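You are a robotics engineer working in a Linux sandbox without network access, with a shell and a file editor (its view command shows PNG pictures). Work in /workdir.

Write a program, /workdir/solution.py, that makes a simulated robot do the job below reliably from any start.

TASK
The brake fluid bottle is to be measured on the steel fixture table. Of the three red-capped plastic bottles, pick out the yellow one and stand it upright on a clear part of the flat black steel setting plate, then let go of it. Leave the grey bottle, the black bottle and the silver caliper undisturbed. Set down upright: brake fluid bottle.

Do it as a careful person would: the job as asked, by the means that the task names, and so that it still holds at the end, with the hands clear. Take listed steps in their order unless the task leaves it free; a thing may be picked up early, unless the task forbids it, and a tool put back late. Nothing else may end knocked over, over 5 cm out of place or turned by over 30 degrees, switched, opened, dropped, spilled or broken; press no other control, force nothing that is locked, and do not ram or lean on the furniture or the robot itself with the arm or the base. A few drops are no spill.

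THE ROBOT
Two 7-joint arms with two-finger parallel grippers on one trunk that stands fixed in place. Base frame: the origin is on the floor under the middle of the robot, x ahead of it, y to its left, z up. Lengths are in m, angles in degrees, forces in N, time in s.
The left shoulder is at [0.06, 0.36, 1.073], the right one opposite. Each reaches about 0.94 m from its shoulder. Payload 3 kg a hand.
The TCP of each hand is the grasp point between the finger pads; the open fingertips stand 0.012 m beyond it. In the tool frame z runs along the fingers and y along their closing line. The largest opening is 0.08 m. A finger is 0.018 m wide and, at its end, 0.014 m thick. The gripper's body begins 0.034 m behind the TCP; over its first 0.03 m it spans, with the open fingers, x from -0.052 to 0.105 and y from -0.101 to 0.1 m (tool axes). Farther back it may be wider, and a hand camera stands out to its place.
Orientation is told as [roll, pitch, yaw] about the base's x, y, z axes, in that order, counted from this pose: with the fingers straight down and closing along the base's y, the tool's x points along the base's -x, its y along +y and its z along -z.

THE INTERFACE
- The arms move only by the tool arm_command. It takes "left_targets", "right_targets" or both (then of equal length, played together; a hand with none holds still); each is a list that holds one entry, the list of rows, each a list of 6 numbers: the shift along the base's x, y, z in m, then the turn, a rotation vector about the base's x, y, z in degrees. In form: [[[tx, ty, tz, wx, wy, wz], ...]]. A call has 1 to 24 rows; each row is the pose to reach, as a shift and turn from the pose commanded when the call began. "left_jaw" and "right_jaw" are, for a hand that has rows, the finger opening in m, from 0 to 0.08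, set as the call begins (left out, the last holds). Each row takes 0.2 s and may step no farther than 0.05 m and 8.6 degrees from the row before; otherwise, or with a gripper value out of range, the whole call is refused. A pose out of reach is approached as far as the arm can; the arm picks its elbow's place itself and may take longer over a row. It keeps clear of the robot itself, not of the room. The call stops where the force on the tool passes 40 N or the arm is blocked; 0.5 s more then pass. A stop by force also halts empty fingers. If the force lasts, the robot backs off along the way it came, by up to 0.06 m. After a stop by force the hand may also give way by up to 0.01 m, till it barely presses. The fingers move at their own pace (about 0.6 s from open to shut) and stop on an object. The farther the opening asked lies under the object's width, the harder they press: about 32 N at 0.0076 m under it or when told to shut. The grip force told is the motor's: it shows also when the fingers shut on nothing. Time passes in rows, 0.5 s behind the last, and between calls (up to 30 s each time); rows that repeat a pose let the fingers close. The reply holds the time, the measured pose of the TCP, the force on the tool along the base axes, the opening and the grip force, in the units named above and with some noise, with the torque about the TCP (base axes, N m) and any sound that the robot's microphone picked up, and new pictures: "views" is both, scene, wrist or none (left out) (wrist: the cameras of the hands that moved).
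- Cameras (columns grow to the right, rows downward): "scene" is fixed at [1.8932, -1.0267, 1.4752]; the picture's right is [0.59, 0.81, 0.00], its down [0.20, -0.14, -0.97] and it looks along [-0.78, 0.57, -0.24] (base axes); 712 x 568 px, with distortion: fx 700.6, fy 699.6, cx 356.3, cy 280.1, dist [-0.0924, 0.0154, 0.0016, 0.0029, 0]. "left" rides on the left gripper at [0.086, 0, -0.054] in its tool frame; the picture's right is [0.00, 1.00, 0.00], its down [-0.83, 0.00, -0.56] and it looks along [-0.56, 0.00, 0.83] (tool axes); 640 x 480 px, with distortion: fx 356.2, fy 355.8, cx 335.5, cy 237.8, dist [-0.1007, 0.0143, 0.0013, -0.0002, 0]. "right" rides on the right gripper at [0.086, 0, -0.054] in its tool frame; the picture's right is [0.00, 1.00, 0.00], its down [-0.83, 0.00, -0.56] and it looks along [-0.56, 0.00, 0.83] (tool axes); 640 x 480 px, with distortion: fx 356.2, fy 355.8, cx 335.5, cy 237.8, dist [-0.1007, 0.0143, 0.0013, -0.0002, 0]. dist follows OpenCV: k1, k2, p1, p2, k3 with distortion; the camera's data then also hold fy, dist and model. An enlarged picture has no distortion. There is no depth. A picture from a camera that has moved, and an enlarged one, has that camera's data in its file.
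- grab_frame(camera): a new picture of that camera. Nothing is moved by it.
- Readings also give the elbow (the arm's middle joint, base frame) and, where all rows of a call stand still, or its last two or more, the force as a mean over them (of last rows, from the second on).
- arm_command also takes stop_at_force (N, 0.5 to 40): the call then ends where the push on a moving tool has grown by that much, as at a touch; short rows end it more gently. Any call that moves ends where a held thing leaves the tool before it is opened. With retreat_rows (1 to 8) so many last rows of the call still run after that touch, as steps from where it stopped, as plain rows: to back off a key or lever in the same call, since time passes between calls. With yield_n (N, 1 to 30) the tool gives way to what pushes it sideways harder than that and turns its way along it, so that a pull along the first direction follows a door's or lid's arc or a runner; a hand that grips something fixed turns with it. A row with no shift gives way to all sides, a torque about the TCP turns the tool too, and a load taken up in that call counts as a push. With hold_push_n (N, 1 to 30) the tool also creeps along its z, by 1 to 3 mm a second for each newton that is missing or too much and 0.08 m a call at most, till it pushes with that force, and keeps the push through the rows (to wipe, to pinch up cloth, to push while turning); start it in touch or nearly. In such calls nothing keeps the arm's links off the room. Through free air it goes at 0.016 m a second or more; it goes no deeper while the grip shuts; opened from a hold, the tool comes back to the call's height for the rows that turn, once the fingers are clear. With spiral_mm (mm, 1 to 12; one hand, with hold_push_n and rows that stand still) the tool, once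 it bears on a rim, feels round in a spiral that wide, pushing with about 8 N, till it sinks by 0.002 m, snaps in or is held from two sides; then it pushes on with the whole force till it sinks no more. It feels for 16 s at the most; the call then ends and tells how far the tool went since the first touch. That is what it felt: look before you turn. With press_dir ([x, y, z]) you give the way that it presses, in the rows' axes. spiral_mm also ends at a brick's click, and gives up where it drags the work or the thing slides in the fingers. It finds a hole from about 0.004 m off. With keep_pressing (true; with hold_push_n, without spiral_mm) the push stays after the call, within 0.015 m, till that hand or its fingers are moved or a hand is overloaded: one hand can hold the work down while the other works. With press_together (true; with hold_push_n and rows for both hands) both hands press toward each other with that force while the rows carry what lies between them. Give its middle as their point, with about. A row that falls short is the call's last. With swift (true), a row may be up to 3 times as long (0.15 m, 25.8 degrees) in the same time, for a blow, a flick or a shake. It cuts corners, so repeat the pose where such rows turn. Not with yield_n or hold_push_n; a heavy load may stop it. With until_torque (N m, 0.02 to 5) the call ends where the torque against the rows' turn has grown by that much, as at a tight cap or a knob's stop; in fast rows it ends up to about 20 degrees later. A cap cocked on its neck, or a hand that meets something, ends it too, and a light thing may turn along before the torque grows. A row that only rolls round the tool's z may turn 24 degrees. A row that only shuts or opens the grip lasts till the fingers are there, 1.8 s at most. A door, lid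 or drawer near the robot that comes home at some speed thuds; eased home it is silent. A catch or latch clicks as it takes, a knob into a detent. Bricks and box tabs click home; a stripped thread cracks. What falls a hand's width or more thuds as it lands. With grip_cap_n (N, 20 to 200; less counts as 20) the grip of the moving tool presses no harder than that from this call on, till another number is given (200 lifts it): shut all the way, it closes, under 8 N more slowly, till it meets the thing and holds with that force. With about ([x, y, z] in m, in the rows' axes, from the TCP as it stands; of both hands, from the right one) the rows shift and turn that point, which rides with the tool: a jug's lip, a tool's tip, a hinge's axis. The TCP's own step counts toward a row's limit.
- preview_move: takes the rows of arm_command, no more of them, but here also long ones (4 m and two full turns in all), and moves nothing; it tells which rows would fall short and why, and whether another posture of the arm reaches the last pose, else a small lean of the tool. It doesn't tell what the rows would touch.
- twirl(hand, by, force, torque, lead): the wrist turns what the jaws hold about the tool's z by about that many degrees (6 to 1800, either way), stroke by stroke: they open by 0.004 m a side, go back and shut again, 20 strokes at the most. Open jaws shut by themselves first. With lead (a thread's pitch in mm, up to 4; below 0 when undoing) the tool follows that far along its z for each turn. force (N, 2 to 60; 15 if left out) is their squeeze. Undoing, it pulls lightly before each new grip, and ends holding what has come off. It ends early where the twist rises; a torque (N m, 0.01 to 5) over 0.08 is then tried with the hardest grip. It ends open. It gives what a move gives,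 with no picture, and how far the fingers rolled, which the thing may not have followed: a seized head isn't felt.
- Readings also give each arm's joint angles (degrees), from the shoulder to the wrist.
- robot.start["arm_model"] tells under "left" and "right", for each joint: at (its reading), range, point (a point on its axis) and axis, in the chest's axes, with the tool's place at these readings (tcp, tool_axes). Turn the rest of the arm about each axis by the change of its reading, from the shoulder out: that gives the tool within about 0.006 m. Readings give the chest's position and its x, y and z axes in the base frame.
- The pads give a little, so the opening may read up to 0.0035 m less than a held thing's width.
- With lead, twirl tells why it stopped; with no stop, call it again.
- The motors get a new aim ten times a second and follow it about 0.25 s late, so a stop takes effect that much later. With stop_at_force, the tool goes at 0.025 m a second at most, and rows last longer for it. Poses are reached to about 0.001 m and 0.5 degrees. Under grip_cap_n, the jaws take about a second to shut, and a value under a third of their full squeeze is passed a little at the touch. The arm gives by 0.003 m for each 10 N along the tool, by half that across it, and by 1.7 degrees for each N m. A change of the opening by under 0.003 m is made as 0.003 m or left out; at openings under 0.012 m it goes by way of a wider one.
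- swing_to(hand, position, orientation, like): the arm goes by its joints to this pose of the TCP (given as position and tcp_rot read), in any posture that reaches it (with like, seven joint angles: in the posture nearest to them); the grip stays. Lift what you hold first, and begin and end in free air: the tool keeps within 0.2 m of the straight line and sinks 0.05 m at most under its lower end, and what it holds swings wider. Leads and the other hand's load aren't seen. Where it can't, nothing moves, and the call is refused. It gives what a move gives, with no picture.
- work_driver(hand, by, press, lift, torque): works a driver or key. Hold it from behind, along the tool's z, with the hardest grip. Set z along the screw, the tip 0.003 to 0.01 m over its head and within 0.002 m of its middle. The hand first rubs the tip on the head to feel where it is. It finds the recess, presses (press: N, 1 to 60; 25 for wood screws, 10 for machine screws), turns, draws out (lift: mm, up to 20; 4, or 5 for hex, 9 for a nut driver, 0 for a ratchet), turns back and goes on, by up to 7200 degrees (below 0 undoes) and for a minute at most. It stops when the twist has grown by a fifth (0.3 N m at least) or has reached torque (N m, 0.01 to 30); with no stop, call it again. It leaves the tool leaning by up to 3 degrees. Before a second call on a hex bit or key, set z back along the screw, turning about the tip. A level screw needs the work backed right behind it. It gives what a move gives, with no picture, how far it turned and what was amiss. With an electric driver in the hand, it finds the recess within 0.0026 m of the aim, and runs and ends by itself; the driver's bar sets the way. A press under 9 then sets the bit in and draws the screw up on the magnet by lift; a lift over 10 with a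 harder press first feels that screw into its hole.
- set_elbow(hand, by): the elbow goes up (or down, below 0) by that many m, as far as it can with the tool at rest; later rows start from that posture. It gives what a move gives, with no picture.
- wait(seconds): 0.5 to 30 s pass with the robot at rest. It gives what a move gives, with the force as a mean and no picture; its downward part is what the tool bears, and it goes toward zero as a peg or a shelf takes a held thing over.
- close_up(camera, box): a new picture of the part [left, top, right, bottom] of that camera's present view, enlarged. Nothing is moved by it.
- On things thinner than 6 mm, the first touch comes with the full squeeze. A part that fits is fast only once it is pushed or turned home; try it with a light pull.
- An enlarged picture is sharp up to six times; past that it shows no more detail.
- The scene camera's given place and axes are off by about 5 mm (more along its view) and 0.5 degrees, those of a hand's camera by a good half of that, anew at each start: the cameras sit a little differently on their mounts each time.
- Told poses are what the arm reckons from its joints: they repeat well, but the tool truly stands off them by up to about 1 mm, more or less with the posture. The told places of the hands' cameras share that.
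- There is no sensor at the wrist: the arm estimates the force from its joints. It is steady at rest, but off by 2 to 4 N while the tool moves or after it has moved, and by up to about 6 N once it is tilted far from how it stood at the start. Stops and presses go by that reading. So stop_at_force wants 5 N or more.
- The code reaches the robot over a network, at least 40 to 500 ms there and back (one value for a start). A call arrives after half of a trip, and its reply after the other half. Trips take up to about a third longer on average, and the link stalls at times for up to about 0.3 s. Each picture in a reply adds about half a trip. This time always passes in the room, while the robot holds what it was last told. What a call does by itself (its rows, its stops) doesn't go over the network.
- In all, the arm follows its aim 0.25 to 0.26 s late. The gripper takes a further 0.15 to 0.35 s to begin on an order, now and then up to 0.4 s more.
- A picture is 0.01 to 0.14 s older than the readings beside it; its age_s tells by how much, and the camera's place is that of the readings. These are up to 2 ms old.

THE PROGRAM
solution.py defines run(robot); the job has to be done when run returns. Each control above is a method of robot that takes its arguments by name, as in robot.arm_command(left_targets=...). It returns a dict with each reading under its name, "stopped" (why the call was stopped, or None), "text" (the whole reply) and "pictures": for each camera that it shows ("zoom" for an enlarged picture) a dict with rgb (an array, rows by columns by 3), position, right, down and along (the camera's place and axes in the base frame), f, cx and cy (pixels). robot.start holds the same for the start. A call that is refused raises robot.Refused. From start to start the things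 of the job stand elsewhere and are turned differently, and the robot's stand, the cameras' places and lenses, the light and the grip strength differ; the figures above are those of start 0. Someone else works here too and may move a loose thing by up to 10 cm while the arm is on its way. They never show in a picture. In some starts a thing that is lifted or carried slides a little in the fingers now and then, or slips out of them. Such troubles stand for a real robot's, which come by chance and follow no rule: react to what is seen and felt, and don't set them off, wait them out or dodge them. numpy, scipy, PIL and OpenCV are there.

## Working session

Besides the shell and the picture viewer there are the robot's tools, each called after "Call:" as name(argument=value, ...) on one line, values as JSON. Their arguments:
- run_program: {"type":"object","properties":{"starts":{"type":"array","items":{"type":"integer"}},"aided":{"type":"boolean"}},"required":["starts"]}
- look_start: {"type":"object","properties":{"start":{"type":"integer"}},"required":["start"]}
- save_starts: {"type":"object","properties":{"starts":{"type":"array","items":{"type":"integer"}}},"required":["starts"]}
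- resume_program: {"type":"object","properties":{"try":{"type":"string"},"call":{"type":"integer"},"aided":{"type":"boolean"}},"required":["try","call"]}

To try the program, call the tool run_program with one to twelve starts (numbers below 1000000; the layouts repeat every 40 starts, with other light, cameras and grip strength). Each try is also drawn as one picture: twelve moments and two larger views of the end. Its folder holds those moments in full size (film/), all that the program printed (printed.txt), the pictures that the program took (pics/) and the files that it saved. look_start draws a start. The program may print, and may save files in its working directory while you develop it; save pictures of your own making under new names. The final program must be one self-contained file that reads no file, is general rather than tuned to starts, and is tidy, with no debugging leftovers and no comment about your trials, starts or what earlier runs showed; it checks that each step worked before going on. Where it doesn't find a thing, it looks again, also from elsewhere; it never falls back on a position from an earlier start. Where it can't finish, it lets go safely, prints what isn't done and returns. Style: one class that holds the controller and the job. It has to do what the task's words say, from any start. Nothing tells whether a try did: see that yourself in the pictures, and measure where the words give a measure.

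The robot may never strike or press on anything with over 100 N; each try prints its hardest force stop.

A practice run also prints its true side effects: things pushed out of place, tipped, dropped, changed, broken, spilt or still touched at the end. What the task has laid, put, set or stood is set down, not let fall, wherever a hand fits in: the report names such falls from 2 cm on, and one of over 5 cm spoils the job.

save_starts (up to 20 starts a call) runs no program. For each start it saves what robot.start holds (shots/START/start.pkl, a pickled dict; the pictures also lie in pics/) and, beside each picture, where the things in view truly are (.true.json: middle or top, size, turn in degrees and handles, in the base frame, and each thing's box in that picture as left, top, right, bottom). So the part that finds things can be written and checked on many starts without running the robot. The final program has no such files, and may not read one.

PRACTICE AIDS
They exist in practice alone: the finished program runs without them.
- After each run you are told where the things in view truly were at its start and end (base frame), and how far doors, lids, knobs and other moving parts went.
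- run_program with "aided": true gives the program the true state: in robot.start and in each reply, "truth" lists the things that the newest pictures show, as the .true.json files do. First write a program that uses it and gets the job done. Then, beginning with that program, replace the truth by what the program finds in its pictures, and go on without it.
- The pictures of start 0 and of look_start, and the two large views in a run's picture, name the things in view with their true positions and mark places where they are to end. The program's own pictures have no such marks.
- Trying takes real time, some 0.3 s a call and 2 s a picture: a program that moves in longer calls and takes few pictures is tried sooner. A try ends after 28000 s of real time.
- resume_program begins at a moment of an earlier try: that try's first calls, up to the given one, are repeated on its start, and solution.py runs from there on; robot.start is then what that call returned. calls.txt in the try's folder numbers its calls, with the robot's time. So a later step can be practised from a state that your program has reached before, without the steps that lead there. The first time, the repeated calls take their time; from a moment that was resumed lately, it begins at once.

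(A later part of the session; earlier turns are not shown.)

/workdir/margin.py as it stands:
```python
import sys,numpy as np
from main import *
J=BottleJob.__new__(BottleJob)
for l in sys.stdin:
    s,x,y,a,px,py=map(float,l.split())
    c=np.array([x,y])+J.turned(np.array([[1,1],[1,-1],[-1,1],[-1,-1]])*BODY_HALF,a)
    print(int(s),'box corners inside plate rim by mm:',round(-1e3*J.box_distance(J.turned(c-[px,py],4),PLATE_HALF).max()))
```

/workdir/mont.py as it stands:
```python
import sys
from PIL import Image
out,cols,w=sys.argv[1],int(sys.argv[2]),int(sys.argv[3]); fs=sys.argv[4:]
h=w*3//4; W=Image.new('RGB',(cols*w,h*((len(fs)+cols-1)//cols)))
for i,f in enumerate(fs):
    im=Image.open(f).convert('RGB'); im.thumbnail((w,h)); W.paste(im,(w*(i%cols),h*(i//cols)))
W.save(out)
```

Call:
run_program(starts=[120,121,122,123,124,125,126,127,128,129])

```text
start 120: the program ran to its end; ended at 98 s after 45 calls; force stops 0; side effects: none; picture: runs/020_start120/film.png
truly, at the start (base frame, m): brake fluid bottle middle [0.631, 0.34, 1.011], turned 45.0 degrees; steel setting plate middle [0.659, -0.323, 0.909], turned -4.0 degrees; lid middle [0.631, 0.34, 1.115], turned 45.0 degrees; lid middle [0.591, 0.1, 1.115], turned 0.0 degrees; lid middle [0.591, -0.04, 1.115], turned 0.0 degrees; motor oil bottle middle [0.591, -0.04, 1.011], turned 0.0 degrees; motor oil bottle middle [0.591, 0.1, 1.011], turned 0.0 degrees; vernier caliper middle [0.745, -0.342, 0.92], turned 29.0 degrees; caliper slide middle [0.643, -0.389, 0.923], slid to 0.0 (shut 0.0, open 0.14)
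truly, at the end (base frame, m): brake fluid bottle middle [0.652, -0.252, 1.029], turned 3.0 degrees; steel setting plate middle [0.659, -0.323, 0.909], turned -4.0 degrees
truly, parts that move: caliper slide slides from 0 (shut) to 140 (open) mm: 0 at the start, 0 to 0 on the way, 0 at the end
Done: the brake fluid bottle stands upright on a clear part of the plate.

start 121: the program ran to its end; ended at 203 s after 99 calls; force stops 0; side effects: none; picture: runs/020_start121/film.png
truly, at the start (base frame, m): brake fluid bottle middle [0.894, 0.177, 1.011], turned -163.0 degrees; steel setting plate middle [0.767, -0.504, 0.909], turned -4.0 degrees; lid middle [0.7, -0.222, 1.115], turned 0.0 degrees; lid middle [0.7, -0.082, 1.115], turned 0.0 degrees; lid middle [0.894, 0.177, 1.115], turned -163.0 degrees; motor oil bottle middle [0.7, -0.222, 1.011], turned 0.0 degrees; motor oil bottle middle [0.7, -0.082, 1.011], turned 0.0 degrees; caliper slide middle [0.751, -0.57, 0.923], slid to 0.0 (shut 0.0, open 0.14); vernier caliper middle [0.853, -0.523, 0.92], turned 29.0 degrees
truly, at the end (base frame, m): brake fluid bottle middle [0.75, -0.43, 1.029], turned 160.0 degrees; steel setting plate middle [0.767, -0.504, 0.909], turned -4.0 degrees
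truly, parts that move: caliper slide slides from 0 (shut) to 140 (open) mm: 0 at the start, 0 to 0 on the way, 0 at the end; fixture power switch turns from 0 (shut) to 90 (open) degrees: 0 at the start, 0 to 0 on the way, 0 at the end; arbor press lever turns from 0 (shut) to 85 (open) degrees: -0 at the start, -0 to -0 on the way, -0 at the end
The bottle has slid in the fingers; it is set down at the next safe place.
The bottle has slid in the fingers; it is set down at the next safe place.
Done: the brake fluid bottle stands upright on a clear part of the plate.

start 122: the program ran to its end; ended at 105 s after 45 calls; force stops 0; side effects: none; picture: runs/020_start122/film.png
truly, at the start (base frame, m): brake fluid bottle middle [0.744, 0.37, 1.011], turned 55.0 degrees; steel setting plate middle [0.767, -0.235, 0.909], turned -4.0 degrees; lid middle [0.7, 0.188, 1.115], turned 0.0 degrees; lid middle [0.7, 0.048, 1.115], turned 0.0 degrees; caliper slide middle [0.751, -0.301, 0.923], slid to 0.0 (shut 0.0, open 0.14); lid middle [0.744, 0.37, 1.115], turned 54.0 degrees; vernier caliper middle [0.853, -0.254, 0.92], turned 29.0 degrees; motor oil bottle middle [0.7, 0.188, 1.011], turned 0.0 degrees; motor oil bottle middle [0.7, 0.048, 1.011], turned 0.0 degrees
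truly, at the end (base frame, m): brake fluid bottle middle [0.761, -0.171, 1.029], turned 22.0 degrees; steel setting plate middle [0.767, -0.235, 0.909], turned -4.0 degrees
truly, parts that move: caliper slide slides from 0 (shut) to 140 (open) mm: 0 at the start, 0 to 0 on the way, 0 at the end; fixture power switch turns from 0 (shut) to 90 (open) degrees: 0 at the start, 0 to 0 on the way, 0 at the end
Done: the brake fluid bottle stands upright on a clear part of the plate.

start 123: the program ran to its end; ended at 88 s after 45 calls; force stops 0; side effects: none; picture: runs/020_start123/film.png
truly, at the start (base frame, m): brake fluid bottle middle [0.805, 0.285, 1.011], turned -16.0 degrees; steel setting plate middle [0.655, -0.273, 0.909], turned -4.0 degrees; lid middle [0.588, 0.15, 1.115], turned 0.0 degrees; motor oil bottle middle [0.588, 0.15, 1.011], turned 0.0 degrees; lid middle [0.588, 0.01, 1.115], turned 0.0 degrees; caliper slide middle [0.639, -0.339, 0.923], slid to 0.0 (shut 0.0, open 0.14); vernier caliper middle [0.741, -0.292, 0.92], turned 29.0 degrees; motor oil bottle middle [0.588, 0.01, 1.011], turned 0.0 degrees; lid middle [0.805, 0.285, 1.115], turned -16.0 degrees
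truly, at the end (base frame, m): brake fluid bottle middle [0.623, -0.214, 1.029], turned -60.0 degrees; steel setting plate middle [0.655, -0.273, 0.909], turned -4.0 degrees
truly, parts that move: caliper slide slides from 0 (shut) to 140 (open) mm: 0 at the start, 0 to 0 on the way, 0 at the end
Done: the brake fluid bottle stands upright on a clear part of the plate.

start 124: the program ran to its end; ended at 112 s after 49 calls; force stops 0; side effects: none; picture: runs/020_start124/film.png
truly, at the start (base frame, m): brake fluid bottle middle [0.56, 0.44, 1.011], turned 56.0 degrees; steel setting plate middle [0.636, -0.273, 0.909], turned -4.0 degrees; lid middle [0.569, 0.15, 1.115], turned 0.0 degrees; lid middle [0.56, 0.44, 1.115], turned 56.0 degrees; motor oil bottle middle [0.569, 0.15, 1.011], turned 0.0 degrees; lid middle [0.569, 0.01, 1.115], turned 0.0 degrees; vernier caliper middle [0.722, -0.292, 0.92], turned 29.0 degrees; caliper slide middle [0.62, -0.339, 0.923], slid to 0.0 (shut 0.0, open 0.14); motor oil bottle middle [0.569, 0.01, 1.011], turned 0.0 degrees
truly, at the end (base frame, m): brake fluid bottle middle [0.631, -0.2, 1.029], turned 2.0 degrees; steel setting plate middle [0.636, -0.273, 0.909], turned -4.0 degrees
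truly, parts that move: caliper slide slides from 0 (shut) to 140 (open) mm: 0 at the start, 0 to 0 on the way, 0 at the end
Done: the brake fluid bottle stands upright on a clear part of the plate.

start 125: the program ran to its end; ended at 82 s after 41 calls; force stops 0; side effects: none; picture: runs/020_start125/film.png
truly, at the start (base frame, m): brake fluid bottle middle [0.52, 0.031, 1.011], turned -85.0 degrees; steel setting plate middle [0.717, -0.414, 0.909], turned -4.0 degrees; lid middle [0.65, 0.009, 1.115], turned 0.0 degrees; lid middle [0.52, 0.031, 1.115], turned -85.0 degrees; motor oil bottle middle [0.65, 0.009, 1.011], turned 0.0 degrees; lid middle [0.65, -0.131, 1.115], turned 0.0 degrees; motor oil bottle middle [0.65, -0.131, 1.011], turned 0.0 degrees; caliper slide middle [0.701, -0.48, 0.923], slid to 0.0 (shut 0.0, open 0.14); vernier caliper middle [0.803, -0.433, 0.92], turned 29.0 degrees
truly, at the end (base frame, m): brake fluid bottle middle [0.689, -0.361, 1.029], turned -128.0 degrees; steel setting plate middle [0.717, -0.414, 0.909], turned -4.0 degrees
truly, parts that move: caliper slide slides from 0 (shut) to 140 (open) mm: 0 at the start, 0 to 0 on the way, 0 at the end
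Done: the brake fluid bottle stands upright on a clear part of the plate.

start 126: the program ran to its end; ended at 146 s after 78 calls; force stops 0; side effects: none; picture: runs/020_start126/film.png
truly, at the start (base frame, m): brake fluid bottle middle [0.778, 0.359, 1.011], turned -153.0 degrees; steel setting plate middle [0.767, -0.381, 0.909], turned -4.0 degrees; lid middle [0.7, -0.099, 1.115], turned 0.0 degrees; motor oil bottle middle [0.7, -0.099, 1.011], turned 0.0 degrees; lid middle [0.7, 0.041, 1.115], turned 0.0 degrees; motor oil bottle middle [0.7, 0.041, 1.011], turned 0.0 degrees; lid middle [0.778, 0.359, 1.115], turned -153.0 degrees; caliper slide middle [0.751, -0.447, 0.923], slid to 0.0 (shut 0.0, open 0.14); vernier caliper middle [0.853, -0.4, 0.92], turned 29.0 degrees
truly, at the end (base frame, m): brake fluid bottle middle [0.748, -0.309, 1.029], turned 150.0 degrees; steel setting plate middle [0.767, -0.381, 0.909], turned -4.0 degrees
truly, parts that move: caliper slide slides from 0 (shut) to 140 (open) mm: 0 at the start, 0 to 0 on the way, 0 at the end
Done: the brake fluid bottle stands upright on a clear part of the plate.

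start 127: the program ran to its end; ended at 80 s after 41 calls; force stops 0; side effects: none; picture: runs/020_start127/film.png
truly, at the start (base frame, m): brake fluid bottle middle [0.769, 0.108, 1.011], turned 75.0 degrees; steel setting plate middle [0.717, -0.398, 0.909], turned -4.0 degrees; lid middle [0.65, 0.025, 1.115], turned 0.0 degrees; lid middle [0.769, 0.108, 1.115], turned 75.0 degrees; motor oil bottle middle [0.65, 0.025, 1.011], turned 0.0 degrees; lid middle [0.65, -0.115, 1.115], turned 0.0 degrees; motor oil bottle middle [0.65, -0.115, 1.011], turned 0.0 degrees; caliper slide middle [0.701, -0.464, 0.923], slid to 0.0 (shut 0.0, open 0.14); vernier caliper middle [0.803, -0.417, 0.92], turned 29.0 degrees
truly, at the end (base frame, m): brake fluid bottle middle [0.699, -0.341, 1.029], turned 45.0 degrees; steel setting plate middle [0.717, -0.398, 0.909], turned -4.0 degrees
truly, parts that move: caliper slide slides from 0 (shut) to 140 (open) mm: 0 at the start, 0 to 0 on the way, 0 at the end
Done: the brake fluid bottle stands upright on a clear part of the plate.

start 128: the program ran to its end; ended at 154 s after 78 calls; force stops 0; side effects: none; picture: runs/020_start128/film.png
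truly, at the start (base frame, m): brake fluid bottle middle [0.891, 0.386, 1.011], turned -153.0 degrees; steel setting plate middle [0.785, -0.273, 0.909], turned -4.0 degrees; lid middle [0.718, 0.15, 1.115], turned 0.0 degrees; lid middle [0.718, 0.01, 1.115], turned 0.0 degrees; motor oil bottle middle [0.718, 0.15, 1.011], turned 0.0 degrees; motor oil bottle middle [0.718, 0.01, 1.011], turned 0.0 degrees; caliper slide middle [0.769, -0.339, 0.923], slid to 0.0 (shut 0.0, open 0.14); lid middle [0.891, 0.386, 1.115], turned -153.0 degrees; vernier caliper middle [0.871, -0.292, 0.92], turned 29.0 degrees
truly, at the end (base frame, m): brake fluid bottle middle [0.766, -0.2, 1.029], turned 159.0 degrees; steel setting plate middle [0.785, -0.273, 0.909], turned -4.0 degrees
truly, parts that move: caliper slide slides from 0 (shut) to 140 (open) mm: 0 at the start, 0 to 0 on the way, 0 at the end; fixture power switch turns from 0 (shut) to 90 (open) degrees: 0 at the start, 0 to 0 on the way, 0 at the end; fixture test button slides from 0 (shut) to 5 (open) mm: -0 at the start, -0 to -0 on the way, -0 at the end
Done: the brake fluid bottle stands upright on a clear part of the plate.

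start 129: the program ran to its end; ended at 98 s after 49 calls; force stops 0; side effects: none; picture: runs/020_start129/film.png
truly, at the start (base frame, m): brake fluid bottle middle [0.741, 0.045, 1.011], turned 120.0 degrees; steel setting plate middle [0.817, -0.543, 0.909], turned -4.0 degrees; lid middle [0.741, 0.045, 1.115], turned 120.0 degrees; lid middle [0.75, -0.26, 1.115], turned 0.0 degrees; lid middle [0.75, -0.12, 1.115], turned 0.0 degrees; motor oil bottle middle [0.75, -0.26, 1.011], turned 0.0 degrees; motor oil bottle middle [0.75, -0.12, 1.011], turned 0.0 degrees; caliper slide middle [0.801, -0.609, 0.923], slid to 0.0 (shut 0.0, open 0.14)
truly, at the end (base frame, m): brake fluid bottle middle [0.774, -0.491, 1.029], turned 84.0 degrees; steel setting plate middle [0.817, -0.543, 0.909], turned -4.0 degrees
truly, parts that move: caliper slide slides from 0 (shut) to 140 (open) mm: 0 at the start, 0 to 0 on the way, 0 at the end
Done: the brake fluid bottle stands upright on a clear part of the plate.
```

```bash
cd /workdir && python margin.py <<'EOF'
120 0.652 -0.252 3 0.659 -0.323
121 0.75 -0.43 160 0.767 -0.504
122 0.761 -0.171 22 0.767 -0.235
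123 0.623 -0.214 -60 0.655 -0.273
124 0.631 -0.2 2 0.636 -0.273
125 0.689 -0.361 -128 0.717 -0.414
126 0.748 -0.309 150 0.767 -0.381
127 0.699 -0.341 45 0.717 -0.398
128 0.766 -0.2 159 0.785 -0.273
129 0.774 -0.491 84 0.817 -0.543
EOF
python mont.py m.png 4 440 $(for d in runs/020_*; do ls $d/pics/*_right.png | tail -1; done)
```

```text
120 box corners inside plate rim by mm: 49
121 box corners inside plate rim by mm: 38
122 box corners inside plate rim by mm: 40
123 box corners inside plate rim by mm: 32
124 box corners inside plate rim by mm: 48
125 box corners inside plate rim by mm: 37
126 box corners inside plate rim by mm: 33
127 box corners inside plate rim by mm: 36
128 box corners inside plate rim by mm: 37
129 box corners inside plate rim by mm: 47
```

View /workdir/m.png

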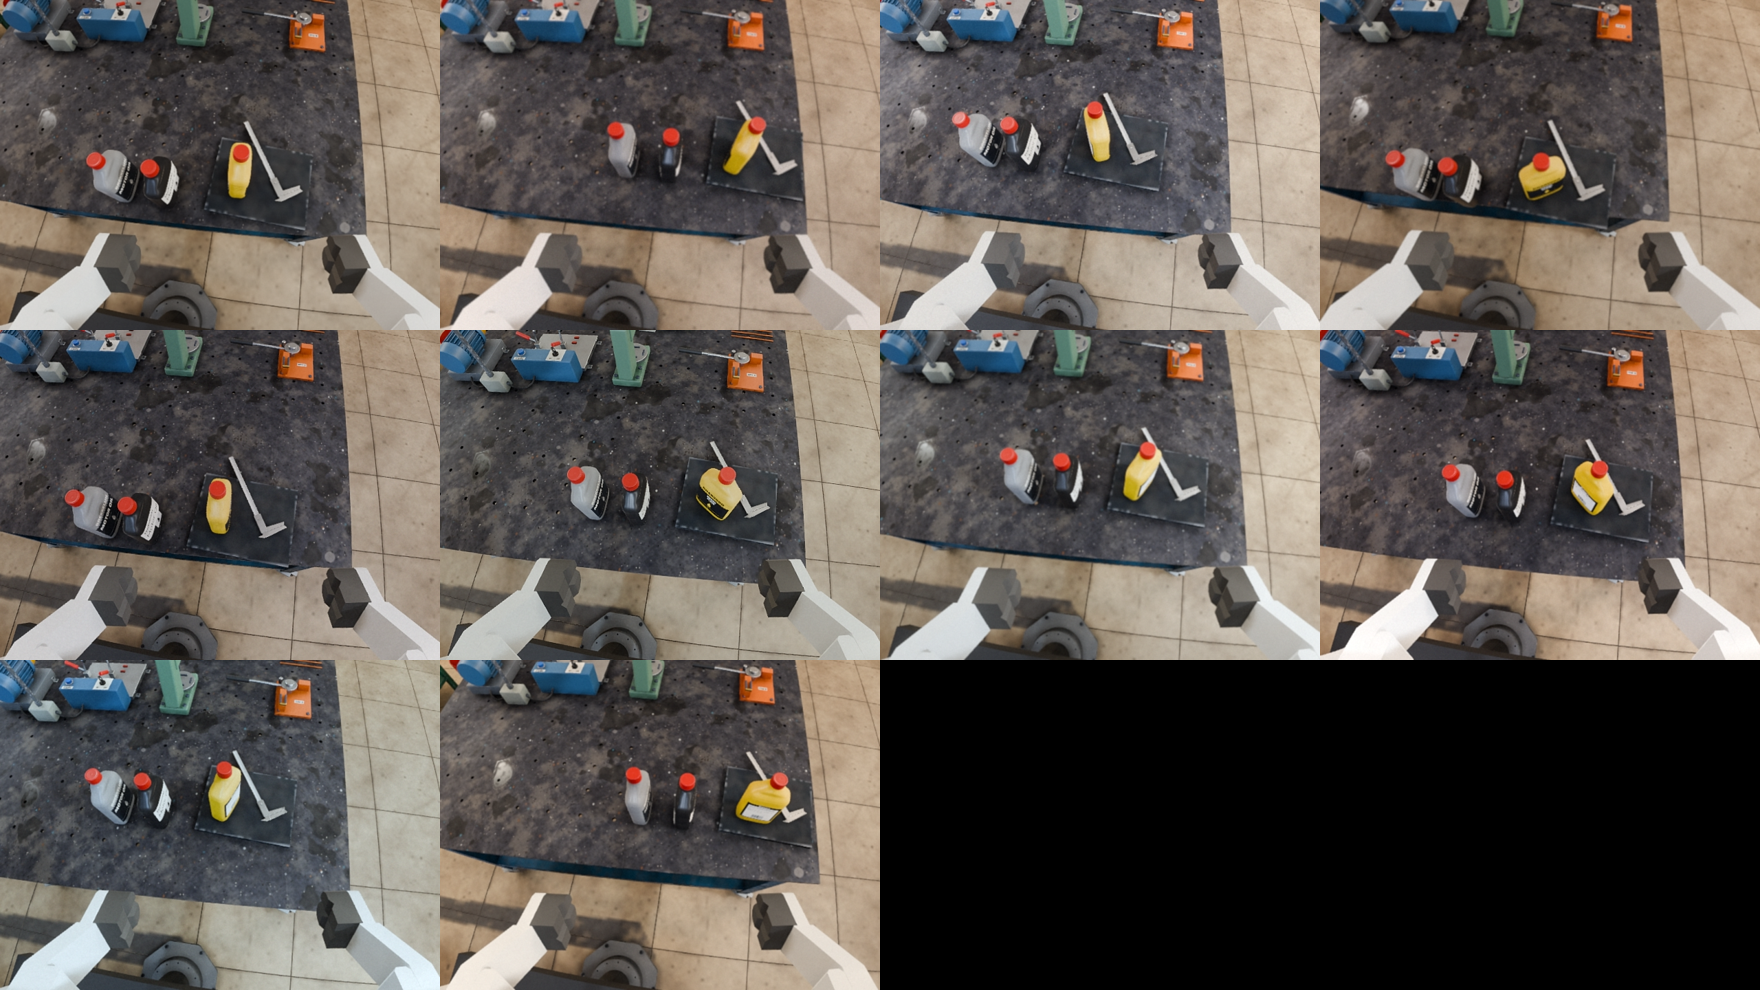

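Call:
run_program(starts=[150,151,152,153,154,155,156,157,158,159])

```text
start 150: the program ran to its end; ended at 195 s after 103 calls; force stops 0; side effects: none; picture: runs/021_start150/film.png
truly, at the start (base frame, m): brake fluid bottle middle [0.977, 0.303, 1.011], turned 0.0 degrees; steel setting plate middle [0.812, -0.323, 0.909], turned -4.0 degrees; lid middle [0.744, 0.1, 1.115], turned 0.0 degrees; motor oil bottle middle [0.744, 0.1, 1.011], turned 0.0 degrees; lid middle [0.744, -0.04, 1.115], turned 0.0 degrees; lid middle [0.977, 0.303, 1.115], turned 0.0 degrees; motor oil bottle middle [0.744, -0.04, 1.011], turned 0.0 degrees
truly, at the end (base frame, m): brake fluid bottle middle [0.791, -0.249, 1.029], turned -50.0 degrees; steel setting plate middle [0.812, -0.323, 0.909], turned -4.0 degrees
truly, parts that move: fixture power switch turns from 0 (shut) to 90 (open) degrees: 0 at the start, 0 to 0 on the way, 0 at the end; fixture test button slides from 0 (shut) to 5 (open) mm: -0 at the start, -0 to -0 on the way, -0 at the end; arbor press lever turns from 0 (shut) to 85 (open) degrees: -0 at the start, -0 to -0 on the way, -0 at the end; front toggle clamp turns from 0 (shut) to 80 (open) degrees: -0 at the start, -0 to -0 on the way, -0 at the end; caliper slide slides from 0 (shut) to 140 (open) mm: 0 at the start, 0 to 0 on the way, 0 at the end
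Done: the brake fluid bottle stands upright on a clear part of the plate.

start 151: the program ran to its end; ended at 108 s after 45 calls; force stops 0; side effects: none; picture: runs/021_start151/film.png
truly, at the start (base frame, m): brake fluid bottle middle [0.554, 0.203, 1.011], turned 27.0 degrees; steel setting plate middle [0.767, -0.405, 0.909], turned -4.0 degrees; lid middle [0.554, 0.203, 1.115], turned 27.0 degrees; lid middle [0.7, 0.017, 1.115], turned 0.0 degrees; lid middle [0.7, -0.123, 1.115], turned 0.0 degrees; motor oil bottle middle [0.7, 0.017, 1.011], turned 0.0 degrees; motor oil bottle middle [0.7, -0.123, 1.011], turned 0.0 degrees; caliper slide middle [0.751, -0.471, 0.923], slid to 0.0 (shut 0.0, open 0.14)
truly, at the end (base frame, m): brake fluid bottle middle [0.751, -0.329, 1.029], turned -21.0 degrees; steel setting plate middle [0.767, -0.405, 0.909], turned -4.0 degrees
truly, parts that move: caliper slide slides from 0 (shut) to 140 (open) mm: 0 at the start, 0 to 0 on the way, 0 at the end
Done: the brake fluid bottle stands upright on a clear part of the plate.

start 152: the program ran to its end; ended at 122 s after 53 calls; force stops 0; side effects: none; picture: runs/021_start152/film.png
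truly, at the start (base frame, m): brake fluid bottle middle [0.537, 0.521, 1.011], turned 119.0 degrees; steel setting plate middle [0.569, -0.273, 0.909], turned -4.0 degrees; lid middle [0.537, 0.521, 1.115], turned 119.0 degrees; lid middle [0.502, 0.01, 1.115], turned 0.0 degrees; lid middle [0.502, 0.15, 1.115], turned 0.0 degrees; motor oil bottle middle [0.502, 0.01, 1.011], turned 0.0 degrees; motor oil bottle middle [0.502, 0.15, 1.011], turned 0.0 degrees; vernier caliper middle [0.655, -0.292, 0.92], turned 29.0 degrees; caliper slide middle [0.553, -0.339, 0.923], slid to 0.0 (shut 0.0, open 0.14)
truly, at the end (base frame, m): brake fluid bottle middle [0.552, -0.221, 1.029], turned 58.0 degrees; steel setting plate middle [0.569, -0.273, 0.909], turned -4.0 degrees; lid middle [0.552, -0.221, 1.133], turned 58.0 degrees
truly, parts that move: caliper slide slides from 0 (shut) to 140 (open) mm: 0 at the start, 0 to 0 on the way, 0 at the end
Done: the brake fluid bottle stands upright on a clear part of the plate.

start 153: the program ran to its end; ended at 105 s after 49 calls; force stops 0; side effects: none; picture: runs/021_start153/film.png
truly, at the start (base frame, m): brake fluid bottle middle [0.583, 0.419, 1.011], turned -20.0 degrees; steel setting plate middle [0.717, -0.177, 0.909], turned -4.0 degrees; lid middle [0.583, 0.419, 1.115], turned -20.0 degrees; lid middle [0.65, 0.246, 1.115], turned 0.0 degrees; lid middle [0.65, 0.106, 1.115], turned 0.0 degrees; motor oil bottle middle [0.65, 0.246, 1.011], turned 0.0 degrees; motor oil bottle middle [0.65, 0.106, 1.011], turned 0.0 degrees; caliper slide middle [0.701, -0.243, 0.923], slid to 0.0 (shut 0.0, open 0.14); vernier caliper middle [0.803, -0.196, 0.92], turned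 29.0 degrees
truly, at the end (base frame, m): brake fluid bottle middle [0.682, -0.12, 1.029], turned -56.0 degrees; steel setting plate middle [0.717, -0.177, 0.909], turned -4.0 degrees
truly, parts that move: caliper slide slides from 0 (shut) to 140 (open) mm: 0 at the start, 0 to 0 on the way, 0 at the end; fixture power switch turns from 0 (shut) to 90 (open) degrees: 0 at the start, 0 to 0 on the way, 0 at the end; fixture test button slides from 0 (shut) to 5 (open) mm: -0 at the start, -0 to -0 on the way, -0 at the end; arbor press lever turns from 0 (shut) to 85 (open) degrees: -0 at the start, -0 to -0 on the way, -0 at the end
Done: the brake fluid bottle stands upright on a clear part of the plate.

start 154: the program ran to its end; ended at 106 s after 49 calls; force stops 0; side effects: none; picture: runs/021_start154/film.png
truly, at the start (base frame, m): brake fluid bottle middle [0.603, 0.417, 1.011], turned -148.0 degrees; steel setting plate middle [0.649, -0.323, 0.909], turned -4.0 degrees; lid middle [0.603, 0.417, 1.115], turned -148.0 degrees; lid middle [0.581, 0.1, 1.115], turned 0.0 degrees; lid middle [0.581, -0.04, 1.115], turned 0.0 degrees; motor oil bottle middle [0.581, -0.04, 1.011], turned 0.0 degrees; vernier caliper middle [0.735, -0.342, 0.92], turned 29.0 degrees; caliper slide middle [0.633, -0.389, 0.923], slid to 0.0 (shut 0.0, open 0.14); motor oil bottle middle [0.581, 0.1, 1.011], turned 0.0 degrees
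truly, at the end (base frame, m): brake fluid bottle middle [0.639, -0.251, 1.029], turned 162.0 degrees; steel setting plate middle [0.649, -0.323, 0.909], turned -4.0 degrees
truly, parts that move: caliper slide slides from 0 (shut) to 140 (open) mm: 0 at the start, 0 to 0 on the way, 0 at the end; fixture power switch turns from 0 (shut) to 90 (open) degrees: 0 at the start, 0 to 0 on the way, 0 at the end
Done: the brake fluid bottle stands upright on a clear part of the plate.

start 155: the program ran to its end; ended at 165 s after 78 calls; force stops 0; side effects: none; picture: runs/021_start155/film.png
truly, at the start (base frame, m): brake fluid bottle middle [0.82, 0.431, 1.011], turned 86.0 degrees; steel setting plate middle [0.817, -0.371, 0.909], turned -4.0 degrees; lid middle [0.75, -0.088, 1.115], turned 0.0 degrees; motor oil bottle middle [0.75, -0.088, 1.011], turned 0.0 degrees; lid middle [0.75, 0.052, 1.115], turned 0.0 degrees; motor oil bottle middle [0.75, 0.052, 1.011], turned 0.0 degrees; caliper slide middle [0.801, -0.437, 0.923], slid to 0.0 (shut 0.0, open 0.14); vernier caliper middle [0.903, -0.39, 0.92], turned 29.0 degrees
truly, at the end (base frame, m): brake fluid bottle middle [0.812, -0.309, 1.029], turned 21.0 degrees; steel setting plate middle [0.817, -0.371, 0.909], turned -4.0 degrees
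truly, parts that move: caliper slide slides from 0 (shut) to 140 (open) mm: 0 at the start, 0 to 0 on the way, 0 at the end
Done: the brake fluid bottle stands upright on a clear part of the plate.

start 156: the program ran to its end; ended at 102 s after 49 calls; force stops 0; side effects: none; picture: runs/021_start156/film.png
truly, at the start (base frame, m): brake fluid bottle middle [0.673, 0.413, 1.011], turned -167.0 degrees; steel setting plate middle [0.767, -0.14, 0.909], turned -4.0 degrees; lid middle [0.673, 0.413, 1.115], turned -167.0 degrees; lid middle [0.7, 0.282, 1.115], turned 0.0 degrees; caliper slide middle [0.751, -0.206, 0.923], slid to 0.0 (shut 0.0, open 0.14); vernier caliper middle [0.853, -0.159, 0.92], turned 29.0 degrees; motor oil bottle middle [0.7, 0.282, 1.011], turned 0.0 degrees; lid middle [0.7, 0.142, 1.115], turned 0.0 degrees; motor oil bottle middle [0.7, 0.142, 1.011], turned 0.0 degrees
truly, at the end (base frame, m): brake fluid bottle middle [0.747, -0.069, 1.029], turned 156.0 degrees; steel setting plate middle [0.767, -0.14, 0.909], turned -4.0 degrees
truly, parts that move: caliper slide slides from 0 (shut) to 140 (open) mm: 0 at the start, 0 to 0 on the way, 0 at the end; fixture power switch turns from 0 (shut) to 90 (open) degrees: 0 at the start, 0 to 0 on the way, 0 at the end; fixture test button slides from 0 (shut) to 5 (open) mm: -0 at the start, -0 to -0 on the way, -0 at the end; arbor press lever turns from 0 (shut) to 85 (open) degrees: -0 at the start, -0 to -0 on the way, -0 at the end
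Done: the brake fluid bottle stands upright on a clear part of the plate.

start 157: the program ran to its end; ended at 90 s after 45 calls; force stops 0; side effects: none; picture: runs/021_start157/film.png
truly, at the start (base frame, m): brake fluid bottle middle [0.564, 0.035, 1.011], turned 81.0 degrees; steel setting plate middle [0.767, -0.534, 0.909], turned -4.0 degrees; lid middle [0.564, 0.035, 1.115], turned 81.0 degrees; lid middle [0.7, -0.112, 1.115], turned 0.0 degrees; motor oil bottle middle [0.7, -0.112, 1.011], turned 0.0 degrees; lid middle [0.7, -0.252, 1.115], turned 0.0 degrees; motor oil bottle middle [0.7, -0.252, 1.011], turned 0.0 degrees
truly, at the end (base frame, m): brake fluid bottle middle [0.747, -0.479, 1.029], turned 34.0 degrees; steel setting plate middle [0.767, -0.534, 0.909], turned -4.0 degrees
truly, parts that move: caliper slide slides from 0 (shut) to 140 (open) mm: 0 at the start, 0 to 0 on the way, 0 at the end
Done: the brake fluid bottle stands upright on a clear part of the plate.

start 158: the program ran to its end; ended at 156 s after 74 calls; force stops 0; side effects: none; picture: runs/021_start158/film.png
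truly, at the start (base frame, m): brake fluid bottle middle [0.495, 0.237, 1.011], turned -126.0 degrees; steel setting plate middle [0.678, -0.323, 0.909], turned -4.0 degrees; lid middle [0.611, 0.1, 1.115], turned 0.0 degrees; lid middle [0.495, 0.237, 1.115], turned -126.0 degrees; lid middle [0.611, -0.04, 1.115], turned 0.0 degrees; motor oil bottle middle [0.611, 0.1, 1.011], turned 0.0 degrees; motor oil bottle middle [0.611, -0.04, 1.011], turned 0.0 degrees; caliper slide middle [0.662, -0.389, 0.923], slid to 0.0 (shut 0.0, open 0.14); vernier caliper middle [0.764, -0.342, 0.92], turned 29.0 degrees
truly, at the end (base frame, m): brake fluid bottle middle [0.673, -0.271, 1.029], turned -155.0 degrees; steel setting plate middle [0.678, -0.323, 0.909], turned -4.0 degrees
truly, parts that move: caliper slide slides from 0 (shut) to 140 (open) mm: 0 at the start, 0 to 0 on the way, 0 at the end
Done: the brake fluid bottle stands upright on a clear part of the plate.

start 159: the program ran to its end; ended at 143 s after 70 calls; force stops 0; side effects: none; picture: runs/021_start159/film.png
truly, at the start (base frame, m): brake fluid bottle middle [0.783, 0.345, 1.011], turned -157.0 degrees; steel setting plate middle [0.717, -0.388, 0.909], turned -4.0 degrees; lid middle [0.65, -0.106, 1.115], turned 0.0 degrees; lid middle [0.65, 0.034, 1.115], turned 0.0 degrees; motor oil bottle middle [0.65, -0.106, 1.011], turned 0.0 degrees; lid middle [0.783, 0.345, 1.115], turned -157.0 degrees; motor oil bottle middle [0.65, 0.034, 1.011], turned 0.0 degrees; caliper slide middle [0.701, -0.454, 0.923], slid to 0.0 (shut 0.0, open 0.14); vernier caliper middle [0.803, -0.407, 0.92], turned 29.0 degrees
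truly, at the end (base frame, m): brake fluid bottle middle [0.704, -0.312, 1.029], turned 153.0 degrees; steel setting plate middle [0.717, -0.388, 0.909], turned -4.0 degrees
truly, parts that move: caliper slide slides from 0 (shut) to 140 (open) mm: 0 at the start, 0 to 0 on the way, 0 at the end; fixture power switch turns from 0 (shut) to 90 (open) degrees: 0 at the start, 0 to 0 on the way, 0 at the end; fixture test button slides from 0 (shut) to 5 (open) mm: -0 at the start, -0 to -0 on the way, -0 at the end; arbor press lever turns from 0 (shut) to 85 (open) degrees: -0 at the start, -0 to -0 on the way, -0 at the end
Done: the brake fluid bottle stands upright on a clear part of the plate.
```

Call:
run_program(starts=[130,131,132,133,134,135,136,137,138,139])

```text
start 130: the program ran to its end; ended at 88 s after 37 calls; force stops 0; side effects: none; picture: runs/022_start130/film.png
truly, at the start (base frame, m): brake fluid bottle middle [0.792, 0.092, 1.011], turned 15.0 degrees; steel setting plate middle [0.689, -0.323, 0.909], turned -4.0 degrees; lid middle [0.622, 0.1, 1.115], turned 0.0 degrees; lid middle [0.622, -0.04, 1.115], turned 0.0 degrees; motor oil bottle middle [0.622, 0.1, 1.011], turned 0.0 degrees; motor oil bottle middle [0.622, -0.04, 1.011], turned 0.0 degrees; lid middle [0.792, 0.092, 1.115], turned 15.0 degrees; caliper slide middle [0.673, -0.389, 0.923], slid to 0.0 (shut 0.0, open 0.14); vernier caliper middle [0.775, -0.342, 0.92], turned 29.0 degrees
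truly, at the end (base frame, m): brake fluid bottle middle [0.679, -0.252, 1.029], turned -4.0 degrees; steel setting plate middle [0.689, -0.323, 0.909], turned -4.0 degrees
truly, parts that move: caliper slide slides from 0 (shut) to 140 (open) mm: 0 at the start, 0 to 0 on the way, 0 at the end
Done: the brake fluid bottle stands upright on a clear part of the plate.

start 131: the program ran to its end; ended at 93 s after 49 calls; force stops 0; side effects: none; picture: runs/022_start131/film.png
truly, at the start (base frame, m): brake fluid bottle middle [0.791, 0.298, 1.011], turned -146.0 degrees; steel setting plate middle [0.767, -0.271, 0.909], turned -4.0 degrees; lid middle [0.7, 0.152, 1.115], turned 0.0 degrees; lid middle [0.791, 0.298, 1.115], turned -146.0 degrees; motor oil bottle middle [0.7, 0.152, 1.011], turned 0.0 degrees; lid middle [0.7, 0.012, 1.115], turned 0.0 degrees; motor oil bottle middle [0.7, 0.012, 1.011], turned 0.0 degrees; caliper slide middle [0.751, -0.337, 0.923], slid to 0.0 (shut 0.0, open 0.14); vernier caliper middle [0.853, -0.29, 0.92], turned 29.0 degrees
truly, at the end (base frame, m): brake fluid bottle middle [0.75, -0.191, 1.029], turned 175.0 degrees; steel setting plate middle [0.767, -0.271, 0.909], turned -4.0 degrees
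truly, parts that move: caliper slide slides from 0 (shut) to 140 (open) mm: 0 at the start, 0 to 0 on the way, 0 at the end; fixture power switch turns from 0 (shut) to 90 (open) degrees: 0 at the start, 0 to 0 on the way, 0 at the end; fixture test button slides from 0 (shut) to 5 (open) mm: -0 at the start, -0 to -0 on the way, -0 at the end; arbor press lever turns from 0 (shut) to 85 (open) degrees: -0 at the start, -0 to -0 on the way, -0 at the end
Done: the brake fluid bottle stands upright on a clear part of the plate.

start 132: the program ran to its end; ended at 88 s after 45 calls; force stops 0; side effects: none; picture: runs/022_start132/film.png
truly, at the start (base frame, m): brake fluid bottle middle [0.658, 0.389, 1.011], turned -147.0 degrees; steel setting plate middle [0.602, -0.273, 0.909], turned -4.0 degrees; lid middle [0.534, 0.15, 1.115], turned 0.0 degrees; lid middle [0.534, 0.01, 1.115], turned 0.0 degrees; lid middle [0.658, 0.389, 1.115], turned -147.0 degrees; motor oil bottle middle [0.534, 0.15, 1.011], turned 0.0 degrees; motor oil bottle middle [0.534, 0.01, 1.011], turned 0.0 degrees; vernier caliper middle [0.688, -0.292, 0.92], turned 29.0 degrees; caliper slide middle [0.586, -0.339, 0.923], slid to 0.0 (shut 0.0, open 0.14)
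truly, at the end (base frame, m): brake fluid bottle middle [0.591, -0.2, 1.029], turned 167.0 degrees; steel setting plate middle [0.602, -0.273, 0.909], turned -4.0 degrees
truly, parts that move: caliper slide slides from 0 (shut) to 140 (open) mm: 0 at the start, 0 to 0 on the way, 0 at the end
Done: the brake fluid bottle stands upright on a clear part of the plate.

start 133: the program ran to its end; ended at 158 s after 91 calls; force stops 0; side effects: none; picture: runs/022_start133/film.png
truly, at the start (base frame, m): brake fluid bottle middle [0.786, 0.112, 1.011], turned 90.0 degrees; steel setting plate middle [0.767, -0.481, 0.909], turned -4.0 degrees; lid middle [0.786, 0.112, 1.115], turned 90.0 degrees; lid middle [0.7, -0.058, 1.115], turned 0.0 degrees; motor oil bottle middle [0.7, -0.058, 1.011], turned 0.0 degrees; lid middle [0.7, -0.198, 1.115], turned 0.0 degrees; motor oil bottle middle [0.7, -0.198, 1.011], turned 0.0 degrees; caliper slide middle [0.751, -0.547, 0.923], slid to 0.0 (shut 0.0, open 0.14)
truly, at the end (base frame, m): brake fluid bottle middle [0.741, -0.429, 1.029], turned 50.0 degrees; steel setting plate middle [0.767, -0.481, 0.909], turned -4.0 degrees
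truly, parts that move: caliper slide slides from 0 (shut) to 140 (open) mm: 0 at the start, 0 to 0 on the way, 0 at the end
The bottle has slid in the fingers; it is set down at the next safe place.
The bottle has slid in the fingers; it is set down at the next safe place.
Done: the brake fluid bottle stands upright on a clear part of the plate.

start 134: the program ran to its end; ended at 166 s after 78 calls; force stops 0; side effects: none; picture: runs/022_start134/film.png
truly, at the start (base frame, m): brake fluid bottle middle [0.706, 0.43, 1.011], turned -85.0 degrees; steel setting plate middle [0.858, -0.323, 0.909], turned -4.0 degrees; lid middle [0.706, 0.43, 1.115], turned -86.0 degrees; lid middle [0.79, -0.04, 1.115], turned 0.0 degrees; lid middle [0.79, 0.1, 1.115], turned 0.0 degrees; motor oil bottle middle [0.79, -0.04, 1.011], turned 0.0 degrees; motor oil bottle middle [0.79, 0.1, 1.011], turned 0.0 degrees
truly, at the end (base frame, m): brake fluid bottle middle [0.841, -0.27, 1.029], turned -156.0 degrees; steel setting plate middle [0.858, -0.323, 0.909], turned -4.0 degrees
truly, parts that move: caliper slide slides from 0 (shut) to 140 (open) mm: 0 at the start, 0 to 0 on the way, 0 at the end
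Done: the brake fluid bottle stands upright on a clear part of the plate.

start 135: the program ran to its end; ended at 114 s after 49 calls; force stops 0; side effects: none; picture: runs/022_start135/film.png
truly, at the start (base frame, m): brake fluid bottle middle [0.682, 0.567, 1.011], turned -142.0 degrees; steel setting plate middle [0.817, -0.146, 0.909], turned -4.0 degrees; lid middle [0.75, 0.137, 1.115], turned 0.0 degrees; motor oil bottle middle [0.75, 0.137, 1.011], turned 0.0 degrees; lid middle [0.682, 0.567, 1.115], turned -142.0 degrees; lid middle [0.75, 0.277, 1.115], turned 0.0 degrees; motor oil bottle middle [0.75, 0.277, 1.011], turned 0.0 degrees; caliper slide middle [0.801, -0.212, 0.923], slid to 0.0 (shut 0.0, open 0.14); vernier caliper middle [0.903, -0.165, 0.92], turned 29.0 degrees
truly, at the end (base frame, m): brake fluid bottle middle [0.801, -0.07, 1.029], turned 168.0 degrees; steel setting plate middle [0.817, -0.146, 0.909], turned -4.0 degrees
truly, parts that move: caliper slide slides from 0 (shut) to 140 (open) mm: 0 at the start, 0 to 0 on the way, 0 at the end
Done: the brake fluid bottle stands upright on a clear part of the plate.

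start 136: the program ran to its end; ended at 100 s after 49 calls; force stops 0; side effects: none; picture: runs/022_start136/film.png
truly, at the start (base frame, m): brake fluid bottle middle [0.636, 0.458, 1.011], turned 62.0 degrees; steel setting plate middle [0.657, -0.323, 0.909], turned -4.0 degrees; lid middle [0.59, -0.04, 1.115], turned 0.0 degrees; lid middle [0.59, 0.1, 1.115], turned 0.0 degrees; motor oil bottle middle [0.59, 0.1, 1.011], turned 0.0 degrees; motor oil bottle middle [0.59, -0.04, 1.011], turned 0.0 degrees; lid middle [0.636, 0.458, 1.115], turned 62.0 degrees; vernier caliper middle [0.743, -0.342, 0.92], turned 29.0 degrees; caliper slide middle [0.641, -0.389, 0.923], slid to 0.0 (shut 0.0, open 0.14)
truly, at the end (base frame, m): brake fluid bottle middle [0.654, -0.261, 1.029], turned 13.0 degrees; steel setting plate middle [0.657, -0.323, 0.909], turned -4.0 degrees
truly, parts that move: caliper slide slides from 0 (shut) to 140 (open) mm: 0 at the start, 0 to 0 on the way, 0 at the end
Done: the brake fluid bottle stands upright on a clear part of the plate.

start 137: the program ran to its end; ended at 92 s after 41 calls; force stops 0; side effects: none; picture: runs/022_start137/film.png
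truly, at the start (base frame, m): brake fluid bottle middle [0.809, 0.294, 1.011], turned 135.0 degrees; steel setting plate middle [0.717, -0.244, 0.909], turned -4.0 degrees; lid middle [0.65, 0.179, 1.115], turned 0.0 degrees; lid middle [0.809, 0.294, 1.115], turned 135.0 degrees; motor oil bottle middle [0.65, 0.179, 1.011], turned 0.0 degrees; lid middle [0.65, 0.039, 1.115], turned 0.0 degrees; motor oil bottle middle [0.65, 0.039, 1.011], turned 0.0 degrees; caliper slide middle [0.701, -0.31, 0.923], slid to 0.0 (shut 0.0, open 0.14); vernier caliper middle [0.803, -0.263, 0.92], turned 29.0 degrees
truly, at the end (base frame, m): brake fluid bottle middle [0.663, -0.192, 1.029], turned 94.0 degrees; steel setting plate middle [0.717, -0.244, 0.909], turned -4.0 degrees
truly, parts that move: caliper slide slides from 0 (shut) to 140 (open) mm: 0 at the start, 0 to 0 on the way, 0 at the end; fixture power switch turns from 0 (shut) to 90 (open) degrees: 0 at the start, 0 to 0 on the way, 0 at the end; fixture test button slides from 0 (shut) to 5 (open) mm: -0 at the start, -0 to -0 on the way, -0 at the end
Done: the brake fluid bottle stands upright on a clear part of the plate.

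start 138: the program ran to its end; ended at 86 s after 41 calls; force stops 0; side effects: none; picture: runs/022_start138/film.png
truly, at the start (base frame, m): brake fluid bottle middle [0.618, 0.074, 1.011], turned 73.0 degrees; steel setting plate middle [0.808, -0.373, 0.909], turned -4.0 degrees; lid middle [0.618, 0.074, 1.115], turned 73.0 degrees; lid middle [0.741, 0.05, 1.115], turned 0.0 degrees; motor oil bottle middle [0.741, 0.05, 1.011], turned 0.0 degrees; lid middle [0.741, -0.09, 1.115], turned 0.0 degrees; motor oil bottle middle [0.741, -0.09, 1.011], turned 0.0 degrees
truly, at the end (base frame, m): brake fluid bottle middle [0.79, -0.319, 1.029], turned 42.0 degrees; steel setting plate middle [0.808, -0.373, 0.909], turned -4.0 degrees
truly, parts that move: caliper slide slides from 0 (shut) to 140 (open) mm: 0 at the start, 0 to 0 on the way, 0 at the end
Done: the brake fluid bottle stands upright on a clear part of the plate.

start 139: the program ran to its end; ended at 153 s after 78 calls; force stops 0; side effects: none; picture: runs/022_start139/film.png
truly, at the start (base frame, m): brake fluid bottle middle [0.81, 0.168, 1.011], turned -119.0 degrees; steel setting plate middle [0.817, -0.52, 0.909], turned -4.0 degrees; lid middle [0.75, -0.238, 1.115], turned 0.0 degrees; lid middle [0.75, -0.098, 1.115], turned 0.0 degrees; motor oil bottle middle [0.75, -0.238, 1.011], turned 0.0 degrees; lid middle [0.81, 0.168, 1.115], turned -119.0 degrees; motor oil bottle middle [0.75, -0.098, 1.011], turned 0.0 degrees; caliper slide middle [0.801, -0.586, 0.923], slid to 0.0 (shut 0.0, open 0.14); vernier caliper middle [0.903, -0.539, 0.92], turned 29.0 degrees
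truly, at the end (base frame, m): brake fluid bottle middle [0.807, -0.44, 1.029], turned -168.0 degrees; steel setting plate middle [0.817, -0.52, 0.909], turned -4.0 degrees
truly, parts that move: caliper slide slides from 0 (shut) to 140 (open) mm: 0 at the start, 0 to 0 on the way, 0 at the end
Done: the brake fluid bottle stands upright on a clear part of the plate.
```

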